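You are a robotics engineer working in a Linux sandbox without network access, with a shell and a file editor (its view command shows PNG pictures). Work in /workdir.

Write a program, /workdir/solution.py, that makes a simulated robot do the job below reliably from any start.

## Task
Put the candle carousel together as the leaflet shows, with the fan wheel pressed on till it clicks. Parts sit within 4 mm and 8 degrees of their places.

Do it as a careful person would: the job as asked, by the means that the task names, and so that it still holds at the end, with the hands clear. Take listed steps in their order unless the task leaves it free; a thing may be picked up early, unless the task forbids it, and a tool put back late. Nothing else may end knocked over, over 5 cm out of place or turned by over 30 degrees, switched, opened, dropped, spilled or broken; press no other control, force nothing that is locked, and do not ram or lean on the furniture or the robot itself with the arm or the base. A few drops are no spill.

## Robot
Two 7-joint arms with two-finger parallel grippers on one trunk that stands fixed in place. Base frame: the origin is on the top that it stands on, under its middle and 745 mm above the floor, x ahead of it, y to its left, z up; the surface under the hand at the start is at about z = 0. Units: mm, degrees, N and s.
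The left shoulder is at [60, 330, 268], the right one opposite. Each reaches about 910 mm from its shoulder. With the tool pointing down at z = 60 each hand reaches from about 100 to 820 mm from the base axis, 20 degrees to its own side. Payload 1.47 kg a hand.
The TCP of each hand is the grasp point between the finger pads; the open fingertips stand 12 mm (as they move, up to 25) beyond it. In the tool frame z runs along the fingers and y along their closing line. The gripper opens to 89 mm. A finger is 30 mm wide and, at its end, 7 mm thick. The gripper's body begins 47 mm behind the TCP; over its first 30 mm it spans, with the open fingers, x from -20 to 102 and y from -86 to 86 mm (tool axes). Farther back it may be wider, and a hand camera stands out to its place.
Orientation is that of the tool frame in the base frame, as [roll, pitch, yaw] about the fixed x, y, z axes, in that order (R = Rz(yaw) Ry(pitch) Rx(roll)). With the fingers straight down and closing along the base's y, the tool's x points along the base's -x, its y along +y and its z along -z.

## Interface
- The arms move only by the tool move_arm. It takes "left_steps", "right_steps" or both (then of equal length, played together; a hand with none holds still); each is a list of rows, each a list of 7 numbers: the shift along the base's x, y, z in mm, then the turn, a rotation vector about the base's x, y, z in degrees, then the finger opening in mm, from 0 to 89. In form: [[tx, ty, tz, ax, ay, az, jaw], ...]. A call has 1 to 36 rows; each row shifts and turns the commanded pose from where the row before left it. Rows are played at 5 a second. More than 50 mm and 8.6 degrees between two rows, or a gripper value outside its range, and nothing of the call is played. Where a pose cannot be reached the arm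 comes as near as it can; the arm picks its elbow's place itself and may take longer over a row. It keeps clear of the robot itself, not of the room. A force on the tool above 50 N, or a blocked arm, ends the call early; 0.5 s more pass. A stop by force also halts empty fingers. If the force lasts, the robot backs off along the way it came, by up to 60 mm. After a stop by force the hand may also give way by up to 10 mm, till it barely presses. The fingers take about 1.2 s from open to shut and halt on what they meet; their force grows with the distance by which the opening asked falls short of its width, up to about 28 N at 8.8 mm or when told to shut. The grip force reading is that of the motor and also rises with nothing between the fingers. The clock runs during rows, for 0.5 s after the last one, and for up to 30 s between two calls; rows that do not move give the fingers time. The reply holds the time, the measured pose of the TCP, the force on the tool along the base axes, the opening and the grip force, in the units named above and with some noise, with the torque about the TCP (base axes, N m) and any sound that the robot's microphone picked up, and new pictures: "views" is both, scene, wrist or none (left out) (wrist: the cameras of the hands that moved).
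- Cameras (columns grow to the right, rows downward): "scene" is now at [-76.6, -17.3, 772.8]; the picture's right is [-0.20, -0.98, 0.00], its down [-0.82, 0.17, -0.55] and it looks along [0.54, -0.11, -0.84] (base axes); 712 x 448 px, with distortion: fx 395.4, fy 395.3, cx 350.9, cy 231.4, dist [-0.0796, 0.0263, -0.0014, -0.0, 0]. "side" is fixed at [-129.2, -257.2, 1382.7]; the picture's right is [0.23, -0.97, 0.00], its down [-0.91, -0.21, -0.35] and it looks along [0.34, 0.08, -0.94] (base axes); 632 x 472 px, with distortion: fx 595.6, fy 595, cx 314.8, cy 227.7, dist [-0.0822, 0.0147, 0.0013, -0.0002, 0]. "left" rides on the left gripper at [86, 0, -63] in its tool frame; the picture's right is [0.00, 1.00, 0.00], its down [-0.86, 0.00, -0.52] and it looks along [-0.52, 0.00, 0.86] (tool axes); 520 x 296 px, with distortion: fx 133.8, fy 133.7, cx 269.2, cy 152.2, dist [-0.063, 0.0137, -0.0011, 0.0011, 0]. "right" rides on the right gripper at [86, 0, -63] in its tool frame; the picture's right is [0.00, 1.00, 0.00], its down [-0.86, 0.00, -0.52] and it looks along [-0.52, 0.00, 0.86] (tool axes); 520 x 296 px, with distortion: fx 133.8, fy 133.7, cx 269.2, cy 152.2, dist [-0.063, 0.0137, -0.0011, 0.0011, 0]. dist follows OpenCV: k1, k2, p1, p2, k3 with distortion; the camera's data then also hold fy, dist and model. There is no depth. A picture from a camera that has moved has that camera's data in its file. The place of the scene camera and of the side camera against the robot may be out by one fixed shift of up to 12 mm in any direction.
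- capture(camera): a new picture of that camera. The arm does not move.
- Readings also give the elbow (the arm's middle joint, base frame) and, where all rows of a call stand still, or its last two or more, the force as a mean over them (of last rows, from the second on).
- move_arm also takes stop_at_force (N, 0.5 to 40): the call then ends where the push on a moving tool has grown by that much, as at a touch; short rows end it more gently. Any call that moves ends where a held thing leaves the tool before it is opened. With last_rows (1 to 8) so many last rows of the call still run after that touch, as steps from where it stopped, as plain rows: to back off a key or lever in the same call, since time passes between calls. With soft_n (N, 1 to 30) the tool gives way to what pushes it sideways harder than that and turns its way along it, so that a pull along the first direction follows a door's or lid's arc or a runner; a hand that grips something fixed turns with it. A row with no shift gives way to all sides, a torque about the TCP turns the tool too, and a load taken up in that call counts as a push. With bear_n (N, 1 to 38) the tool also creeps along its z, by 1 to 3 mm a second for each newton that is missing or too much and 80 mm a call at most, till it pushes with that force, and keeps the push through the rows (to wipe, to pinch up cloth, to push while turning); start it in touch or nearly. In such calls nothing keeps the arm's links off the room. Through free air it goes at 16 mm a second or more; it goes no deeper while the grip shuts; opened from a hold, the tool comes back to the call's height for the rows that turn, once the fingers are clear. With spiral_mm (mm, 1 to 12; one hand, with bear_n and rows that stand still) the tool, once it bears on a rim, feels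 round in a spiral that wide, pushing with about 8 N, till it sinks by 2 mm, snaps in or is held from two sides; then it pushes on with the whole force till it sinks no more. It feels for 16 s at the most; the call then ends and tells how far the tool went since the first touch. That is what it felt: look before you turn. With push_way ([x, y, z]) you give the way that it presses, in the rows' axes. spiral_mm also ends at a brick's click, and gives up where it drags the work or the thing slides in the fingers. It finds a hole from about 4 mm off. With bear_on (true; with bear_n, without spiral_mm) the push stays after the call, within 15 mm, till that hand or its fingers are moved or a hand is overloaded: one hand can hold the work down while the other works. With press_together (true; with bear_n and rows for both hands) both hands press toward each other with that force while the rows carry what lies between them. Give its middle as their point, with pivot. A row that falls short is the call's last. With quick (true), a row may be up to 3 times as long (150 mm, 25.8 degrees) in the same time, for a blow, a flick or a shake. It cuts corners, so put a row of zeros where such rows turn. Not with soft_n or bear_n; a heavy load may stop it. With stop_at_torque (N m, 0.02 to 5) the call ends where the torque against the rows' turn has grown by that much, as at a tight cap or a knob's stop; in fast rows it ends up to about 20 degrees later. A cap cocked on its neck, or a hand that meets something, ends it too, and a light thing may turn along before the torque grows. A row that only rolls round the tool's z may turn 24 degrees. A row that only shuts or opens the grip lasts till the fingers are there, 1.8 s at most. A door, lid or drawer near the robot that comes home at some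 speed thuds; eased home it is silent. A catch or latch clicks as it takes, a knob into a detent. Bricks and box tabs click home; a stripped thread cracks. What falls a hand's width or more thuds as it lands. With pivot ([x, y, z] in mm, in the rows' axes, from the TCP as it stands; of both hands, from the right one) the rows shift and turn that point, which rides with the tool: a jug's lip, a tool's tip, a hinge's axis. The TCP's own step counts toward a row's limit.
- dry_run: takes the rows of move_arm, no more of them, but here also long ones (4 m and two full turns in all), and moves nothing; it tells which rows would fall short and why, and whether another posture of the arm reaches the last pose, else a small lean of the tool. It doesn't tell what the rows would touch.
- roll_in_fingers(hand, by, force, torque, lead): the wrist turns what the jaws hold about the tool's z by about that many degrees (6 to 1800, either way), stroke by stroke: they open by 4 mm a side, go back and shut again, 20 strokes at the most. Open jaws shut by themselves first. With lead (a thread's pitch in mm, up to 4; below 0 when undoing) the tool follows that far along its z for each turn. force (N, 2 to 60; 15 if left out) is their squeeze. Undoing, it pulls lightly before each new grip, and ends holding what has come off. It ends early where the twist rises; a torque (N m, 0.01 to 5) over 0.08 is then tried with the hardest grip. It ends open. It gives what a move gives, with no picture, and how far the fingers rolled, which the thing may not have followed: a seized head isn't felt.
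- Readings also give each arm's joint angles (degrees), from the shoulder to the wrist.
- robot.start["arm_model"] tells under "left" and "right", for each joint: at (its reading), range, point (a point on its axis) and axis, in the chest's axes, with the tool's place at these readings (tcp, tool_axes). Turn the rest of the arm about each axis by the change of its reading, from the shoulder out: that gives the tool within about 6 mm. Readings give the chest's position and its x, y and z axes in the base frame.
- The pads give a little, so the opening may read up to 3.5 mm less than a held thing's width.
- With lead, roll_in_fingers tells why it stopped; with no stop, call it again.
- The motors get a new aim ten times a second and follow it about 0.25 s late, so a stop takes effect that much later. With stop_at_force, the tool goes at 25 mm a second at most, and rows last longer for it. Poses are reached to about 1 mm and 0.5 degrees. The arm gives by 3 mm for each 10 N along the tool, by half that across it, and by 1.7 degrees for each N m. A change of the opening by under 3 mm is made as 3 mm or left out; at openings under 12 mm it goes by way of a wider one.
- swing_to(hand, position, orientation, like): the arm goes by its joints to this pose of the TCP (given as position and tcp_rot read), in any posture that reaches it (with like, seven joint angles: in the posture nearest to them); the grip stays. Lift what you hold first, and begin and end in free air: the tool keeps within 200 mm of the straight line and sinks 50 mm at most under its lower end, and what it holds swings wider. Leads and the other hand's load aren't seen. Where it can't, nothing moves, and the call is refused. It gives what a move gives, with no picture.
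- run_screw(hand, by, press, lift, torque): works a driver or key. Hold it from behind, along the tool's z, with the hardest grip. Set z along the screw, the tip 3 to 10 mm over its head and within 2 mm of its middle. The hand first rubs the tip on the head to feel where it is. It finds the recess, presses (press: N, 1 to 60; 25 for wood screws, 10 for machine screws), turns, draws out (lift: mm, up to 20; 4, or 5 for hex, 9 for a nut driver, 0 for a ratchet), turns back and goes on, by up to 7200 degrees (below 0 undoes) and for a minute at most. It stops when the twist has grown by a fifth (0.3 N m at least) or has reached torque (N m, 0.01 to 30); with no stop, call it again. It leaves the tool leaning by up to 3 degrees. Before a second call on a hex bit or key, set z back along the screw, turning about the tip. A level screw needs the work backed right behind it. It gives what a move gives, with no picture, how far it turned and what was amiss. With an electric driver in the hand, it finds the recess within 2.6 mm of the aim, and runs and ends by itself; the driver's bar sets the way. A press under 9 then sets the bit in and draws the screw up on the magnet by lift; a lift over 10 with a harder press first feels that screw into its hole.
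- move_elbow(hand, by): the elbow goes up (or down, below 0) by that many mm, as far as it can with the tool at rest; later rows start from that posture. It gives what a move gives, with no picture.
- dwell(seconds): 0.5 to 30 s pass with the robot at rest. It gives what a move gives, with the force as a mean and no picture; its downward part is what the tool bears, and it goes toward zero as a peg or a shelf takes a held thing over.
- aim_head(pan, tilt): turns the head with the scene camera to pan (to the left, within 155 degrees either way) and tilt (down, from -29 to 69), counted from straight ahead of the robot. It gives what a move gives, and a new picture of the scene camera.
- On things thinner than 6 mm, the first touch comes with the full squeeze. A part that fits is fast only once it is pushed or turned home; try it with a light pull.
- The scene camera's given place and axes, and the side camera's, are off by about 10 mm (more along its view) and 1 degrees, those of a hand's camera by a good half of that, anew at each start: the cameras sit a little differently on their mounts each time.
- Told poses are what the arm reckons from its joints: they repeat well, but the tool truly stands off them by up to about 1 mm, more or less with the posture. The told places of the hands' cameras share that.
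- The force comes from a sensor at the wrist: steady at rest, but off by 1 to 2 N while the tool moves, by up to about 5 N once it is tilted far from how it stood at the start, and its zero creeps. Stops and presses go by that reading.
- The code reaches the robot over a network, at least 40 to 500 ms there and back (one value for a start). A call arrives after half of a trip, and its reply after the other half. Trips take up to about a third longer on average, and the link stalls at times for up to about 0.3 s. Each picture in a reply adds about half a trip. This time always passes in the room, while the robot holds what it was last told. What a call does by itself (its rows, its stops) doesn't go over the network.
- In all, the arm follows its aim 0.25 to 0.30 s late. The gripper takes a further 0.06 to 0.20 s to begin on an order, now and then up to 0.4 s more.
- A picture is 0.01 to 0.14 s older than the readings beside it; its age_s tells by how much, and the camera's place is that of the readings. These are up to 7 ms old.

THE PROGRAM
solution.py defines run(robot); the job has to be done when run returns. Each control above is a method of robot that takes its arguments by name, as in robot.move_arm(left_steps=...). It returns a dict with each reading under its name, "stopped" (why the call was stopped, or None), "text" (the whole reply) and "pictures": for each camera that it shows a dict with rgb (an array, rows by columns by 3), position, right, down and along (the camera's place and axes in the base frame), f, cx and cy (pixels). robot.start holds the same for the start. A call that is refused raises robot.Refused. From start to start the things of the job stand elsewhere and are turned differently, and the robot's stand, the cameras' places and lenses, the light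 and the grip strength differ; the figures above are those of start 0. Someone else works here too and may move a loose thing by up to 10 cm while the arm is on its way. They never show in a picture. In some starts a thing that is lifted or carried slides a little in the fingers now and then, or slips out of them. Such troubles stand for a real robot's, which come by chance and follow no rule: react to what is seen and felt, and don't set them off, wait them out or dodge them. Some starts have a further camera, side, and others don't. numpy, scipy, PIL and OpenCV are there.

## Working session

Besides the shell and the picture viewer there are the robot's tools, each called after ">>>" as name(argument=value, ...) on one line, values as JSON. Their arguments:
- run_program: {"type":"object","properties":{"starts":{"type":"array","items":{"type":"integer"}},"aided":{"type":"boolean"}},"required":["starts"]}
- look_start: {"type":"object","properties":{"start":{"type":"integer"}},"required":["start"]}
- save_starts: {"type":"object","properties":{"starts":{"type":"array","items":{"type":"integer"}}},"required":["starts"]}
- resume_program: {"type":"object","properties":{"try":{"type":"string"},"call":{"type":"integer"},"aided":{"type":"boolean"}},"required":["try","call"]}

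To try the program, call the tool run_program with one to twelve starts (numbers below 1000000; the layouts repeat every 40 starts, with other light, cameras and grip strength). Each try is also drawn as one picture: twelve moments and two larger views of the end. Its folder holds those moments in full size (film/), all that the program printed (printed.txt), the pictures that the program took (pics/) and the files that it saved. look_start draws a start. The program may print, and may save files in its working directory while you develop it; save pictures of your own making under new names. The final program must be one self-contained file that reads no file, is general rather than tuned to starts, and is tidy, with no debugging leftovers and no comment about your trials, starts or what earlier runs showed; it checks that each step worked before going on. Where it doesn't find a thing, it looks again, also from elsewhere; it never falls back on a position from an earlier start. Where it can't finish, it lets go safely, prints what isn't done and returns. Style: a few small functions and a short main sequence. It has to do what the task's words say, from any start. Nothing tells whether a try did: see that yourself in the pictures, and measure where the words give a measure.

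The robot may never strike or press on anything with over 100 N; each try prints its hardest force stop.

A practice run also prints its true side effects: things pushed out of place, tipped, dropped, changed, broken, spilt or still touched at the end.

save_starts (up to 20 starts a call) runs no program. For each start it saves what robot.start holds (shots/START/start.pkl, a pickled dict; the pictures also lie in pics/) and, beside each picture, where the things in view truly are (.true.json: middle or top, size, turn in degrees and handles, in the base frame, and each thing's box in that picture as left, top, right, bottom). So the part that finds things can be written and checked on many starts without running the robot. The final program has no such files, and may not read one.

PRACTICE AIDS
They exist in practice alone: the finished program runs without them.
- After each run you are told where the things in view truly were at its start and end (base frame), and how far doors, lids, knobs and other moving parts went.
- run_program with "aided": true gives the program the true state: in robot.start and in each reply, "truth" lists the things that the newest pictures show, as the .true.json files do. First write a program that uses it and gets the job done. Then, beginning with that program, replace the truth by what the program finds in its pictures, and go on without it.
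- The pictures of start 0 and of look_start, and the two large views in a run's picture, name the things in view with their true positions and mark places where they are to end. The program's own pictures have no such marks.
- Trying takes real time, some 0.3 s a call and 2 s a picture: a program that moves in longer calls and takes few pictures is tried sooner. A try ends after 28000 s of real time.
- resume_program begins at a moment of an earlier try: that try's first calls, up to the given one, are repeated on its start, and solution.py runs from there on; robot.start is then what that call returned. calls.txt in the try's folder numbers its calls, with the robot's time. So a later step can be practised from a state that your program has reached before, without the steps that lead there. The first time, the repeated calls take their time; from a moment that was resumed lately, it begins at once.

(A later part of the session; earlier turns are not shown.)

```bash
cd /workdir; cat src/p3*.py src/p4*.py
```

```text
# ---------------------------------------------------------------- arms

LINK_RADIUS = 60
BALL = LINK_RADIUS * unit(CHANCE.normal(size=(60, 3)))


class Arm:
    """One arm: its readings, its kinematics and its plain moves."""

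    def __init__(self, robot, side):
        self.robot, self.side = robot, side
        self.sign = 1 if side == 'left' else -1
        model = robot.start['arm_model'][side]
        chest = np.eye(4)
        chest[:3] = np.c_[np.transpose(robot.start['chest axes']), robot.start['chest position']]
        self.zero = np.array(model['at'], float)
        self.limits = np.array(model['range'], float).T
        self.pivots = placed(chest, np.array(model['point'], float))
        self.axes = unit(np.array(model['axis'], float) @ chest[:3, :3].T)
        self.flange = np.eye(4)
        self.flange[:3] = np.c_[np.transpose(model['tool_axes']), model['tcp']]
        self.flange = chest @ self.flange
        self.mount_error = np.eye(4)
        self.table_colour = self.wall = self.other = self.held = self.grip = None
        self.jaw, self.clicks = 89., 0
        self.read(robot.start)

    def read(self, reply):
        self.tool = pose(reply[self.side + '_position'])
        self.tool[:3, :3] = Rotation.from_euler('xyz', reply[self.side + '_tcp_rot'], degrees=True).as_matrix()
        self.force = np.array(reply[self.side + '_wrist_force'], float)
        self.width = reply[self.side + '_gripper_width']
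        self.joints = np.array(reply[self.side + '_joint angles'], float)
        self.clicks += any(sound in reply['text'].partition('heard')[2] for sound in ('snap', 'click'))
        if self.held:
            self.held.pose = self.tool @ inverse(self.grip.tool)
            if self.width < self.grip.width - 5:
                kind, self.held = self.held.kind, None
                raise Trouble(f'the {kind} slipped out')
        return reply

    def hold(self, part, where):
        """Take note that the hand holds a part, which has this pose now."""
        self.held, part.pose = part, where
        self.grip = self.grip._replace(tool=inverse(where) @ self.tool)

    def chain(self, joints):
        """Tool poses, joint places and joint axes for a stack of joint angles."""
        frame, places, axes = np.tile(np.eye(4), (len(joints), 1, 1)), [], []
        turns = pose(rotvec=(joints - self.zero).T[..., None] * self.axes[:, None])
        for pivot, axis, joint in zip(self.pivots, self.axes, turns):
            places.append(placed(frame, pivot[None])[:, 0])
            axes.append(frame[:, :3, :3] @ axis)
            frame = frame @ shifted(joint, pivot - joint[:, :3, :3] @ pivot)
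        return frame @ self.flange, np.stack(places, 1), np.stack(axes, 1)

    def spine(self, joints):
        """Points along the middle of the links, from the elbow to the wrist."""
        tools, places, axes = self.chain(joints)
        elbow, wrist, along = places[:, 3], places[:, 4], axes[:, 4]
        bend = wrist + ((elbow - wrist) * along).sum(1, keepdims=True) * along
        return np.stack([places[:, 2], elbow, *np.linspace(bend, wrist, 9), backed(tools, 235)[:, :3, 3]], 1)

    def hand(self):
        return Thing('hand', self.tool, shape=hand_shape(round(self.width)))

    def body(self, joints=None):
        """Points all over the arm, as it stands with its load or else in the given posture."""
        if joints is None:
            joints, load = self.joints, [thing.points() for thing in (self.hand(), self.held) if thing]
        else:
            load = [placed(self.chain(joints[None])[0][0], hand_shape(89).skin)]
        spine = self.spine(joints[None])[0]
        spine = np.r_[spine, np.linspace(self.pivots[0], spine[0], 6)]
        return np.concatenate([*(spine[:, None] + BALL), *load])

    def follow(self, goals, joints, rounds=25):
        """Joint angles for the goals, from these on, and how strained each posture is. The elbow shuns the wall."""
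        weights = np.array([1, 1, 1, 5, 5, 5, .2])
        for _ in range(rounds):
            tools, places, axes = self.chain(joints)
            beyond = (self.sign * (places[:, 2, 1:2] - self.wall) + LINK_RADIUS + 50).clip(0)
            error = np.c_[step_between(tools, goals), -self.sign * beyond] * weights
            levers = np.radians(np.cross(axes, tools[:, None, :3, 3] - places))
            elbow = np.radians(np.cross(axes, places[:, 2:3] - places))[..., 1] * (np.arange(7) < 2) * (beyond > 0)
            jacobian = np.dstack([levers, axes, elbow]) * weights
            tight = joints - np.clip(joints, self.limits[0] + 25, self.limits[1] - 25)
            stiffness = .2 + (tight / 15) ** 2
            pull = jacobian @ error[..., None] - (stiffness * tight / 3 + .1 * joints * (np.arange(7) == 2))[..., None]
            change = np.linalg.solve(jacobian @ np.swapaxes(jacobian, 1, 2) + stiffness[..., None] * np.eye(7), pull)[..., 0]
            change *= 25 / np.maximum(25, abs(change).max(1, keepdims=True))
            joints = np.clip(joints + change, self.limits[0] + 6, self.limits[1] - 6)
        strain = (length(tight) + .4 * abs(joints[:, 2]) + np.maximum(0, 20 - abs(joints[:, 5]))
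                  + np.maximum(0, abs(joints[:, 4]) - 80) / 4 + abs(joints[:, 6]) / 50)
        return joints, np.where(length(error[:, :6]) < 4, strain, np.inf)

    def reach(self, goals):
        """The least strained elbow-up posture for each goal, and its strain."""
        wrists = goals[:, :3, 3] - 150 * goals[:, :3, 2] - self.pivots[0]
        bearing = np.degrees(np.arctan2(wrists[:, 1], wrists[:, 0]))
        twist = (np.degrees(np.arctan2(goals[:, 0, 1], -goals[:, 1, 1])) - bearing + 180) % 360 - 180
        seeds = np.array([[0, -10, 0, 120, roll, bend, 0] for roll, bend in ((0, 60), (60, 50), (-60, 50), (0, -30))])
        seeds = seeds[:, None] + self.sign * (np.outer(-bearing, np.eye(7)[0]) + np.outer(.9 * twist, np.eye(7)[6]))
        joints, strain = self.follow(np.tile(goals, (4, 1, 1)), seeds.reshape(-1, 7))
        best = strain.reshape(4, -1).argmin(0) * len(goals) + np.arange(len(goals))
        return joints[best], strain[best]

    def play(self, steps, **options):
        rows = [[*map(float, step), float(self.jaw)] for step in steps]
        return self.read(self.robot.move_arm(**{self.side + '_steps': rows}, **options))

    def glide(self, goal, pace=35, **options):
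        """Move along a straight line. Returns why the move was stopped, if it was."""
        step = step_between(self.tool, goal)
        count = int(max(length(step[:3]) / pace, length(step[3:]) / 8)) + 1
        for first in range(0, count, 36):
            stopped = self.play([step / count] * min(36, count - first), **options)['stopped']
            if stopped:
                return stopped
        return None

    def settle(self, goal, pace=15):
        """Move to a pose close by, exactly."""
        for _ in range(3):
            if self.glide(goal, pace):
                break
            if length(step_between(self.tool, goal)) < .35:
                return
        if apart(self.tool, goal) > 2:
            raise Trouble(f'the {self.side} hand did not get to its place')

    def swing(self, joints):
        """Move by the joints, in short stretches so that the way is the planned one."""
        postures = np.linspace(self.joints, joints, int(abs(joints - self.joints)[:6].max() / 50) + 2)[1:]
        for tool, posture in zip(self.chain(postures)[0], postures):
            angles = Rotation.from_matrix((tool @ turn('x', .02))[:3, :3]).as_euler('xyz', degrees=True)
            reply = self.robot.swing_to(hand=self.side, position=tool[:3, 3].tolist(), orientation=angles.tolist(), like=posture.tolist())
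            if self.read(reply)['stopped']:
                raise Trouble(reply['stopped'])

    def rest(self, **options):
        return self.play(np.zeros((2, 6)), **options)

    def set_jaw(self, jaw):
        if jaw != self.jaw:
            self.jaw = jaw
            self.play(np.zeros((3, 6)))

    def picture(self):
        return Picture(self.rest(views='wrist')['pictures'][self.side], self)


# ---------------------------------------------------------------- the cell, and moving about in it

class Cell:
    """The two arms and what is known of the things around them."""

    def __init__(self, robot):
        self.robot = robot
        self.arms = left, right = Arm(robot, 'left'), Arm(robot, 'right')
        left.other, right.other = right, left
        self.fixed, self.built, self.loose = [Thing('robot', np.eye(4))], [], []
        self.table = None
        self.set_walls(670, 490, -660)

    def set_walls(self, far, left, right):
        self.low, self.high = np.array([-900., right, -6]), np.array([far, left, 2000.])
        self.arms[0].wall, self.arms[1].wall = left, right

    def things(self, but=None):
        held = [arm.held for arm in self.arms if arm.held]
        return [thing for thing in self.fixed + self.built + self.loose if thing is not but and thing not in held]

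    def middle(self):
        return (self.low[1] + self.high[1]) / 2

    def part(self, kind):
        return next(thing for thing in self.built if thing.kind == kind)

    def holder(self):
        return next((arm for arm in self.arms if arm.held), None)

    def parking(self, arm):
        tool = pose((270, self.middle() + arm.sign * min(430, self.high[1] - self.middle() - 140), 400)) @ pointing_down(0)
        return tool, arm.reach(tool[None])[0][0]

    def room(self, arm, but=None, parked=True):
        """The room for an arm, with the other arm parked or else as it stands."""
        other = arm.other.body(self.parking(arm.other)[1] if parked else None)
        return Room(np.concatenate([other] + [thing.points() for thing in self.things(but)]), self.low, self.high)

    def views(self, pictures, but=None):
        """The pictures, with all else that is known to be in them."""
        things = self.things(but) + [arm.held for arm in self.arms if arm.held not in (None, but)]
        return [View(picture, things + [picture.arm.other.hand()], self.table) for picture in pictures]


class Room:
    """Points to keep clear of, within walls. Gaps count up to FAR."""
    FAR = 35

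    def __init__(self, points, low=-np.inf, high=np.inf):
        self.points, self.low, self.high = points, low, high
        self.tree = cKDTree(points, balanced_tree=False)

    def wall_gap(self, points):
        return np.minimum(points - self.low, self.high - points).min((-1, -2))

    def gap(self, points, radius=0):
        nearest = self.tree.query(points, distance_upper_bound=self.FAR + radius)[0].min(-1)
        return np.minimum(np.minimum(nearest, self.wall_gap(points)) - radius, self.FAR)

    def hand_gap(self, tools, jaw):
        boxes = hand_boxes(jaw)
        corners = placed(tools, box_corners(boxes).reshape(-1, 3))
        gaps = np.minimum(self.wall_gap(corners), self.FAR)
        points = within(self.points, corners, self.FAR)
        for k in np.flatnonzero(gaps > 0):
            near = within(local(tools[k], points), np.swapaxes(boxes, 1, 2), gaps[k])
            beyond = (abs(near.T[:, None] - boxes.mean(2).T[..., None]) - np.diff(boxes).swapaxes(0, 1) / 2).clip(0)
            gaps[k] = np.sqrt((beyond ** 2).sum(0).min(initial=gaps[k] ** 2))
        return gaps

    def link_gap(self, arm, joints):
        return self.gap(arm.spine(joints), LINK_RADIUS)

    def load_gap(self, arm, tools):
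        """The gap of the hand together with what it holds."""
        gaps = self.hand_gap(tools, arm.width)
        if arm.held:
            gaps = np.minimum(gaps, self.gap(placed(tools @ inverse(arm.grip.tool), arm.held.shape.skin[::5])))
        return gaps


def within(points, corners, margin):
    """The points inside the box around some corners."""
    for axis in range(3):
        span = corners[..., axis]
        points = points[(points[:, axis] > span.min() - margin) & (points[:, axis] < span.max() + margin)]
    return points


def lowest(arm, tool):
    """The height of the lowest point of the hand and its load."""
    points = box_corners(hand_boxes(arm.width)).reshape(-1, 3)
    if arm.held:
        points = np.r_[points, local(arm.grip.tool, arm.held.shape.corners)]
    return placed(tool, points)[:, 2].min()


def routes(cell, arm, goal, joints):
    """Free ways to a goal, the lowest first: a straight rise, a swing and a straight descent."""
    room = cell.room(arm, parked=False)
    ends, postures = np.array([arm.tool, goal]), np.array([arm.joints, joints])
    floors = np.array([lowest(arm, end) for end in ends])
    margins, link_margin = np.minimum(room.load_gap(arm, ends) - 2, 8), min(*room.link_gap(arm, postures) - 8, 10)
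    inward = np.c_[[300, cell.middle() + 150 * arm.sign] - ends[:, :2, 3], [0, 0]]
    for level, pull in itertools.product(range(100, 400, 45), (0, .3)):
        tops = shifted(ends, np.outer((level - floors).clip(0), UP) + pull * inward)
        turns, strain = arm.follow(tops, postures, 12)
        swing = np.linspace(*turns, int(max(apart(*tops) / 25, abs(turns[1] - turns[0]).max() / 10)) + 2)
        legs = (np.linspace(end, top, int(apart(end, top) / 12) + 2) for end, top in zip(ends, tops))
        if (np.isfinite(strain).all() and room.link_gap(arm, np.r_[swing, (postures + turns) / 2]).min() > link_margin
                and room.load_gap(arm, arm.chain(swing)[0]).min() > 25
                and all(room.load_gap(arm, leg).min() > margin for leg, margin in zip(legs, margins))):
            yield tops[0], turns[1]


def travel(cell, arm, goal, joints, detour=True):
    """Bring a hand to a pose without touching anything, by way of its parking place if need be."""
    joints = arm.follow(goal[None], joints[None], 12)[0][0]
    for top, posture in routes(cell, arm, goal, joints):
        try:
            stopped = apart(arm.tool, top) > 3 and arm.glide(top)
            if not stopped:
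                arm.swing(posture)
                stopped = apart(arm.tool, goal) > 3 and arm.glide(goal)
        except cell.robot.Refused:
            continue
        if stopped or apart(arm.tool, goal) > 5:
            raise Trouble(f'the {arm.side} hand was held up: {stopped}')
        return
    if not detour:
        raise Trouble(f'no free way for the {arm.side} hand')
    travel(cell, arm, *cell.parking(arm), detour=False)
    travel(cell, arm, goal, joints, detour=False)


def park(cell, arm):
    tool, joints = cell.parking(arm)
    if apart(arm.tool, tool) > 20:
        travel(cell, arm, tool, joints, detour=False)


def unfold(cell, arm):
    """From the start to the parking place, by rows: the wrist unwinds and the elbow comes up."""
    arm.glide(shifted(arm.tool, (-40, 0, 360 - arm.tool[2, 3])))
    unwound = arm.chain(arm.joints[None] * [1, 1, 1, 1, 1, 1, .2])[0][0]
    arm.glide(shifted(unwound, cell.parking(arm)[0][:3, 3] - unwound[:3, 3]))
    arm.read(cell.robot.move_elbow(hand=arm.side, by=150))


def go(cell, arm, goal, joints=None):
    """Travel to a pose, with the other arm out of the way."""
    park(cell, arm.other)
    travel(cell, arm, goal, arm.reach(goal[None])[0][0] if joints is None else joints)
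```

```bash
cd /workdir; cat src/p5*.py src/p6*.py
```

```text
# ---------------------------------------------------------------- steps and grips

def ring(radius, height, angles):
    return turn('z', angles) @ pose((radius, 0, height))


# The leaflet's steps: the part, the part that its seats are reckoned from, those seats, and how deep it goes in.
Step = collections.namedtuple('Step', 'kind parent seats depth')
STEPS = [
    Step('turntable', 'base', ring(0, 4.5, [60]), 13.5),
    Step('fir', 'turntable', ring(FIGURE_RING, DISC_TOP - 8, [240]), 8),
    Step('snowman', 'turntable', ring(FIGURE_RING, DISC_TOP - 8, [0]), 8),
    Step('bell', 'turntable', ring(FIGURE_RING, DISC_TOP - 8, [120]), 8),
    Step('post', 'base', ring(POST_RING, 4.5, [0, 120, 240]), 13.5),
    Step('crown', 'base', ring(0, 128, [0]), 45.5),
    Step('candle', 'base', ring(CANDLE_RING, 4, [60, 180, 300]), 15),
    Step('wheel', 'crown', ring(0, 50, [30]), 10.5),
    Step('vane', 'wheel', ring(VANE_RING, -10, range(0, 360, 60)), 10),
    Step('finial', 'wheel', ring(0, -9, [0]), 9),
]
SPINNING = 'turntable', 'fir', 'snowman', 'bell', 'wheel', 'vane', 'finial'
FOLDS = {'turntable': 3, 'crown': 3, 'wheel': 6, 'vane': 1}


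def symmetries(kind):
    return turn('z', np.arange(0, 360, 360 / FOLDS.get(kind, 24)))


def pinch(point, width, depth, cost=0, roll=0, yaws=(0,), play=200):
    """A place to pinch a part: the width there, how far the tips go past it, and the tilt that costs 1."""
    return [(pose(point, (roll, 0, 0)) @ turn('z', yaw), width, depth, cost, play) for yaw in yaws]


PINCHES = {
    'turntable': pinch((0, 0, 125), 8, 17, yaws=(0, 30, 60, 90), play=20) + pinch((0, 0, 55), 14, 12, 2, yaws=(0, 60)),
    'fir': pinch((0, 0, 31), 21.6, 9) + pinch((0, 0, 44), 16, 9, 1) + pinch((0, 0, 14.5), 26, 9, 1),
    'snowman': pinch((0, 0, 38), 18, 9) + pinch((0, 0, 19), 25, 9, 1),
    'bell': pinch((0, 0, 27), 19, 9) + pinch((0, 0, 10), 26, 9, 1) + pinch((0, 0, 46), 6.6, 6, 2),
    'post': pinch((0, 0, 106), 18, 11) + pinch((0, 0, 70), 16.4, 9, .5) + pinch((0, 0, 35), 17, 9, 1),
    'crown': (pinch((40, 0, -5), 24, 3, yaws=[180], play=15) + pinch((40, 0, -5), 24, 3, .5, play=15)),
    'candle': pinch((0, 0, 56), 14, 9) + pinch((0, 0, 20), 14, 9, 1),
    'wheel': pinch((0, 0, -7), 60, 7, yaws=[30], play=10) + pinch((0, 0, -20), 24, 4, 1, roll=180, play=20),
    'vane': (pinch((19, 0, 16), 10, 3.5, yaws=[180], play=15) + pinch((19, 0, 16), 10, 3.5, 1.5, play=15)
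             + [each for roll, width in ((0, 10), (90, 12), (180, 10), (270, 12)) for each in pinch((46, 0, 16), width, 6, 2, roll, (0, 180), 20)]
             + [each for roll in (-60, 120) for each in pinch((85, 0, 16), 2, -3, 2, roll, (0, 180), 20)]),
    'finial': pinch((0, 0, 32), 17, 8) + pinch((0, 0, 11), 15.6, 8, 1),
}

# A grip: the tool's pose in the part's frame, and how far back the fingers are clear of the part.
Grip = collections.namedtuple('Grip', 'cost tool width standoff')
Choice = collections.namedtuple('Choice', 'cost grip frame joints')
TAKING, LEAVING = 14, 9  # How much wider than a part the fingers open.


@functools.lru_cache(None)
def grips(kind):
    """All the ways to hold a part in which only the pads touch it."""
    shape, found = SHAPES[kind], []
    room = Room(shape.skin[::2])
    for (frame, width, depth, cost, play), tilt in itertools.product(PINCHES[kind], range(-120, 121, 10)):
        for side, short in itertools.product((0, -5, 5, -10, 10), (0, 2, 4)) if abs(tilt) <= 2 * play else ():
            tool = frame @ pointing_down(0, tilt) @ pose((side, 0, depth - short - tip_reach(width)))
            if room.hand_gap(tool[None], width + TAKING)[0] > 2:
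                standoff = 55 - local(tool, shape.corners)[:, 2].min()
                found.append(Grip(cost + (tilt / play) ** 2 + (side / 10) ** 2 + (short / 3.5) ** 2, tool, width, standoff))
    return found


class Station:
    """The poses, of which any will do, in which an arm is to take or leave a part."""

    def __init__(self, arm, room, frames, spare, rise, dislike=lambda tools: 0):
        self.arm, self.room, self.frames, self.spare, self.rise, self.dislike = arm, room, frames, spare, rise, dislike

    def rough(self, grip):
        """The least that each pose can cost: by the tool's tilt, and endless where the hand meets the table."""
        tools = self.frames @ grip.tool
        corners = box_corners(np.r_[hand_boxes(grip.width), hand_boxes(grip.width + self.spare)]).reshape(-1, 3)
        clear = (tools[:, 2, :3] @ corners.T).min(1) + tools[:, 2, 3] > 1.2
        return np.where(clear, (angle(tools[:, :3, 2], -UP) / 45) ** 2 + self.dislike(tools), np.inf)

    def rate(self, grip):
        """The cost of each pose, with the way in and the way out, and the posture for it."""
        costs, tools = self.rough(grip), self.frames @ grip.tool
        costs[np.argsort(costs)[36:]] = np.inf
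        ways = [tools, backed(tools, grip.standoff), raised(tools, self.rise), backed(tools, 18), raised(tools, self.rise / 2)]
        gaps, joints = np.where(np.isfinite(costs), Room.FAR, 0.), np.zeros((len(tools), 7))
        for way, jaw in [(tools, grip.width)] + [(way, grip.width + self.spare) for way in ways]:
            if (free := gaps > 1).any():
                gaps[free] = np.minimum(gaps[free], self.room.hand_gap(way[free], jaw))
        if (free := gaps > 1).any():
            joints[free] = self.arm.reach(tools[free])[0]
            postures, strain = self.arm.follow(np.concatenate([way[free] for way in ways[:3]]), np.tile(joints[free], (3, 1)), 10)
            costs[free] += strain.reshape(3, -1).max(0) / 20
            gaps[free] = np.minimum(gaps[free], self.room.link_gap(self.arm, postures).reshape(3, -1).min(0) - 5)
        return np.where(gaps > 1, costs + ((8 - gaps).clip(0) / 4) ** 2 + (Room.FAR - gaps) / 100, np.inf), joints

    def best(self, grip):
        costs, joints = self.rate(grip)
        return Choice(costs.min(), grip, self.frames[costs.argmin()], joints[costs.argmin()])


def cheapest(kind, *stations, enough=6):
    """Grips that suit all the stations, the cheapest first, each as its choice at the first station."""
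    bounds = np.array([grip.cost + sum(np.min(station.rough(grip)) for station in stations) for grip in grips(kind)])
    found = []
    for index in np.argsort(bounds)[:min(np.isfinite(bounds).sum(), 250)]:
        grip = grips(kind)[index]
        choice = stations[0].best(grip)
        cost = grip.cost + choice.cost
        for station in stations[1:]:
            cost += station.best(grip).cost if np.isfinite(cost) else 0
        found += [choice._replace(cost=cost)] * bool(np.isfinite(cost))
        if len(found) >= enough and min(each.cost for each in found) < bounds[index] + len(found) / enough:
            break
    return sorted(found, key=lambda choice: choice.cost)


class Relay:
    """The ways in which an arm can take a part from the other hand and then seat it."""

    def __init__(self, cell, arm, step):
        self.turns = symmetries(step.kind)
        self.choices = cheapest(step.kind, seat_station(cell, arm, step), enough=20)

    def rough(self, given):
        tips = [placed(grip.tool, np.array([[0, 0, 15]]))[0] for grip in [given] + [each.grip for each in self.choices[:1]]]
        return max(0, 35 - length(tips[0] - tips[-1])) / 10

    def best(self, given):
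        """The best grip beside the given one, with those turns of the part that keep the hands apart."""
        hands = [hand_shape(round(given.width + spare)).skin for spare in (0, LEAVING)]
        room, best = Room(placed(given.tool, np.concatenate(hands))), Choice(np.inf, None, None, None)
        for choice in self.choices:
            if choice.cost < best.cost:
                tools = self.turns @ choice.grip.tool
                gaps = np.min([room.hand_gap(backed(tools, back), choice.grip.width + spare) for back, spare in ((0, 0), (0, TAKING), (25, TAKING))], 0)
                cost = choice.cost + (max(0, 9 - gaps.max()) / 3) ** 2
                if gaps.max() > 2.5 and cost < best.cost:
                    best = choice._replace(cost=cost, frame=self.turns[gaps > max(2.5, min(gaps.max() - 1, 8))])
        return best


def free_seats(cell, step):
    seats = cell.part(step.parent).pose @ step.seats
    return [seat for seat in seats if not any(thing.kind == step.kind and apart(thing.pose, seat) < 12 for thing in cell.built)]


def seat_station(cell, arm, step, but=None):
    """Where to leave a part. The camera sees most from outside the carousel and from low down."""
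    axis = cell.part('base').pose[:2, 3]

    def dislike(tools):
        outside = length(tools[:, :2, 3] + 86 * tools[:, :2, 0] - axis) - length(tools[:, :2, 3] - axis)
        return 1.5 * (tools[:, 2, 0] + .3).clip(0) + (86 - outside) / 400

    frames = np.concatenate([seat @ symmetries(step.kind) for seat in free_seats(cell, step)])
    return Station(arm, cell.room(arm, but), frames, LEAVING, step.depth + HOVER, dislike)


def pick_frames(part):
    """The poses that a part can be taken to have. The fingers roll a vane by a little as they shut."""
    if part.kind == 'vane':
        return part.pose @ pose((0, 0, 16), np.outer([0, -15, 15], [1, 0, 0])) @ pose((0, 0, -16))
    frames = part.pose @ symmetries(part.kind)
    if part.kind == 'crown':
        return np.r_[frames, frames @ pose((0, 0, -10), (180, 0, 0))]
    return frames if part.kind in FOLDS else frames @ turn('z', np.degrees(np.arctan2(part.pose[2, 1], part.pose[2, 0])))


HOVER, LIFT = 18, 45


def plan_pick(cell, part, step):
    """The arm and the grip for a part: one that also seats it, or else one from which the other hand can take it."""
    arms = [arm for arm in cell.arms if arm.sign * (part.middle()[1] - cell.middle()) > -150]
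    sources = [Station(arm, cell.room(arm, part), pick_frames(part), TAKING, LIFT) for arm in arms]
    plans = [(choice.cost, choice, source.arm) for source in sources
             for choice in cheapest(part.kind, source, seat_station(cell, source.arm, step, part))[:3]]
    if min((cost for cost, _, _ in plans), default=np.inf) > 8:
        plans += [(choice.cost + 3, choice, source.arm) for source in sources
                  for choice in cheapest(part.kind, source, Relay(cell, source.arm.other, step), enough=4)[:3]]
    if not plans:
        raise Trouble(f'there is no room to grip the {part.kind}')
    return min(plans, key=lambda plan: plan[0])[1:]


# ---------------------------------------------------------------- looking

def overview(cell, jitter=0):
    """Pictures of the whole table from above."""
    half = cell.high[1] - cell.middle()
    height = max([250] + [thing.points()[:, 2].max() + 80 for thing in cell.built])
    pictures = []
    for arm in cell.arms:
        for x, y in ((260, .1), (440, .1), (440, .41), (260, .41), (260, .72), (440, .72)):
            tool = pose((x, cell.middle() + arm.sign * y * half, height)) @ pointing_down(-90 * arm.sign)
            try:
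                go(cell, arm, nudged(tool, jitter * CHANCE.uniform(-1, 1, 6) * [60, 20, 0, 0, 0, 50]))
                arm.set_jaw(89)
                pictures.append(arm.picture())
            except Trouble as trouble:
                print('A view is left out:', trouble)
    return pictures


def calibrate(cell, arm, base, pictures):
    """Find out how a hand camera truly sits, from close pictures of the base. Returns the base."""
    pictures = [picture for picture in pictures if picture.arm is arm]
    for x, y, z, yaw, tilt in ((0, 0, 105, -100, 0), (0, 0, 105, -40, 0), (0, 0, 105, 50, 0), (-40, 60, 135, -50, 25)):
        above = pose((*base.pose[:2, 3] + [x, arm.sign * y], 230)) @ pointing_down(arm.sign * yaw, tilt)
        go(cell, arm, above)
        arm.glide(raised(above, z - 230), pace=5, stop_at_force=5)
        pictures.append(arm.picture())
        arm.glide(above)
    views = cell.views(pictures, base)
    where, _ = fit(base.shape, base.pose, views, (16, 12, 8, 6), UPRIGHT / [3, 3, 1, 1, 1, 3000], calibrate=True)
    where = examine('base', where, views).pose
    return Thing('base', *fit(base.shape, where, views, (4, 3, 3, 2, 2, 1.5, 1.5, 1.5), UPRIGHT, calibrate=True))


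def find_furniture(cell, kind, pictures):
    views = cell.views(pictures)
    poses = search(kind, views, (100, cell.low[1], 0), (*cell.high[:2], 30))
    return max((examine(kind, where, views) for where in poses[:2]), key=lambda thing: thing.sure)


def find_parts(cell, pictures):
    """Find all the parts that are not yet in their places."""
    kinds = collections.Counter(KIT) - collections.Counter(thing.kind for thing in cell.built)
    low, high = (20, cell.low[1], 0), (*cell.high[:2], 140)
    cell.loose = find(kinds.elements(), pictures, cell.fixed + cell.built, cell.table, low, high)


def survey(cell):
    """Get to know the table, the cameras, the furniture and the parts."""
    for arm in cell.arms:
        unfold(cell, arm)
    for attempt in range(3):
        pictures = overview(cell, jitter=bool(attempt))
        cell.table = find_table(pictures)
        base = find_furniture(cell, 'base', pictures)
        bases = [calibrate(cell, arm, base, pictures) for arm in cell.arms]
        if min(each.sure for each in bases) > .3 and apart(bases[0].pose, bases[1].pose) < 5:
            break
    else:
        raise Trouble('the base is not found')
    cell.table = find_table(pictures)
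    cell.set_walls(*np.sort(cell.table[:, :2], 0)[2], np.sort(cell.table[:, 1])[1])
    cell.built.append(bases[0])
    for kind in ('rack', 'tray', 'leaflet'):
        cell.fixed.append(find_furniture(cell, kind, pictures))
    cell.fixed.append(Thing('stand', cell.fixed[-1].pose))
    find_parts(cell, pictures)


def close_ups(cell, part, count=2):
    """Pictures of a part from nearby and from different sides."""
    middle = part.middle()
    arm = cell.arms[int(middle[1] < cell.middle())]
    yaw, tilt, far = np.array(list(itertools.product(range(0, 360, 20), (-30, -10, 10), (1, 1.35, 1.9)))).T
    distance = far * (1.2 * part.shape.radius + 105)
    tools = pose(middle) @ pointing_down(yaw + CHANCE.uniform(0, 20), tilt) @ pose(np.outer(distance, (.276, 0, -.961)) - (86, 0, -63))
    eyes = placed(tools, np.array([[86, 0, -63]]))
    spots = CHANCE.choice(part.points(), 20)
    rays = spots + unit(eyes - spots) * np.arange(12, 140, 4)[:, None, None, None]
    hidden = (cell.room(arm, part).tree.query(rays, distance_upper_bound=3)[0] < 3).any(0).mean(1)
    room = cell.room(arm)
    joints, strain = arm.reach(tools)
    cost = 3 * far + 5 * hidden + (tilt + 30) / 40 + strain / 20
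    cost[np.minimum(room.hand_gap(tools, 89), room.link_gap(arm, joints)) < 20] = np.inf
    sides, pictures = unit(eyes[:, 0] - middle), []
    while len(pictures) < count and np.isfinite(cost.min()):
        best = cost.argmin()
        park(cell, arm.other)
        arm.set_jaw(89)
        travel(cell, arm, tools[best], joints[best])
        pictures.append(arm.picture())
        cost = cost + 6 * (1 - angle(sides, sides[best]) / 70).clip(0)
    if not pictures:
        raise Trouble(f'there is no room to look at the {part.kind}')
    return pictures


def levelled(part, views):
    """The part set upright, if the views agree with that."""
    if angle(part.pose[:3, 2], UP) < 15:
        upright = nudged(part.pose @ pose(part.shape.middle), np.r_[0, 0, 0, np.degrees(np.cross(part.pose[:3, 2], UP))])
        where, score = fit(part.shape, upright @ pose(-part.shape.middle), views, (2, 1.5, 1.5), (30, 30, 30, .01, .01, 30))
        if score > fit(part.shape, part.pose, views, (1.5,))[1] - .04:
            part.pose = where
    return part


def look_closer(cell, part):
    """Measure a loose part from close by, or find it round about. Returns None if it is not there."""
    for _ in range(3):
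        pictures, aim = close_ups(cell, part), part.middle()
        cell.loose.remove(part)
        views = cell.views(pictures)
        part = examine(part.kind, part.pose, views)
        if part.sure < .6:
            low, high = np.maximum(aim - 140, (20, cell.low[1], 0)), np.minimum(aim + (140, 140, 80), cell.high)
            part = max([part] + find([part.kind], pictures, cell.things(), cell.table, low, high), key=lambda thing: thing.sure)
        if part.sure < .35:
            return None
        cell.loose.append(levelled(part, views))
        if length(part.middle() - aim) < 25:
            return part
    return None


def locate(cell, kind):
    """A loose part of this kind, well measured. Looks over the table again if none is where it was."""
    for attempt in range(3):
        if attempt:
            find_parts(cell, overview(cell, jitter=1))
        for part in [thing for thing in cell.loose if thing.kind == kind]:
            part = look_closer(cell, part)
            if part:
                return part
    raise Trouble(f'no {kind} is to be seen')


def move_carousel(cell, reference, measured):
    """Shift all that is built with one of its parts, and turn what turns with that part."""
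    step = step_between(reference.pose, measured)
    about = pose(reference.pose[:3, 3])
    for thing in cell.built:
        spin = step[5] * ((thing.kind in SPINNING) == (reference.kind in SPINNING))
        thing.pose = shifted(about @ turn('z', spin) @ inverse(about) @ thing.pose, step[:3] * [1, 1, 0])


def track(cell, kind, picture):
    """Measure where the carousel stands and how it is turned, by one of its parts."""
    reference = cell.part(kind)
    views = cell.views([picture], reference)
    spins = np.array([0, -10, 10, -22, 22, -45, 45] if kind in SPINNING else [0])
    fits = [fit(reference.shape, reference.pose @ turn('z', spin), views, (6, 4, 3, 2, 2, 1.5), UPRIGHT / [6, 6, 1, 1, 1, 6]) for spin in spins]
    where, score = fits[np.argmax([score for _, score in fits] - abs(spins) / 2000)]
    if score > .25:
        move_carousel(cell, reference, where)
    elif kind != 'base':
        track(cell, 'base', picture)
    else:
        centre = reference.pose[:3, 3]
        base = examine('base', search('base', views, centre - (200, 200, 0), centre + (200, 200, 30))[0], views)
        if base.sure > .4:
            choices = base.pose @ turn('z', [0, 120, 240])
            move_carousel(cell, reference, choices[angle(choices[:, :3, 0], reference.pose[:3, 0]).argmin()])


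def measure_held(cell, arm, pictures):
    """Measure how the part sits in the fingers; it may have slid or tipped. Returns how well it is seen."""
    part, views = arm.held, cell.views(pictures, arm.held)
    where, score = fit(part.shape, part.pose, views, (4, 3, 2, 2, 1.5), (2, 2, .5, .5, .5, .5))
    pad = arm.tool @ pose((0, 0, 15))
    slips = [pad @ pose(rotvec=(0, tip, 0)) @ inverse(pad) @ raised(part.pose, -slide) for tip in (0, -12, 12, -28, 28) for slide in (0, 7)]
    slid, better = max((fit(part.shape, slip, views, (5, 4, 3, 2, 2, 1.5), (4, 1, 4, 2, 8, 2), arm.tool[:3, :3]) for slip in slips), key=lambda each: each[1])
    if better > 1.15 * score + .02:
        where, score = slid, better
    if score > .15:
        arm.hold(part, where)
    return score
```

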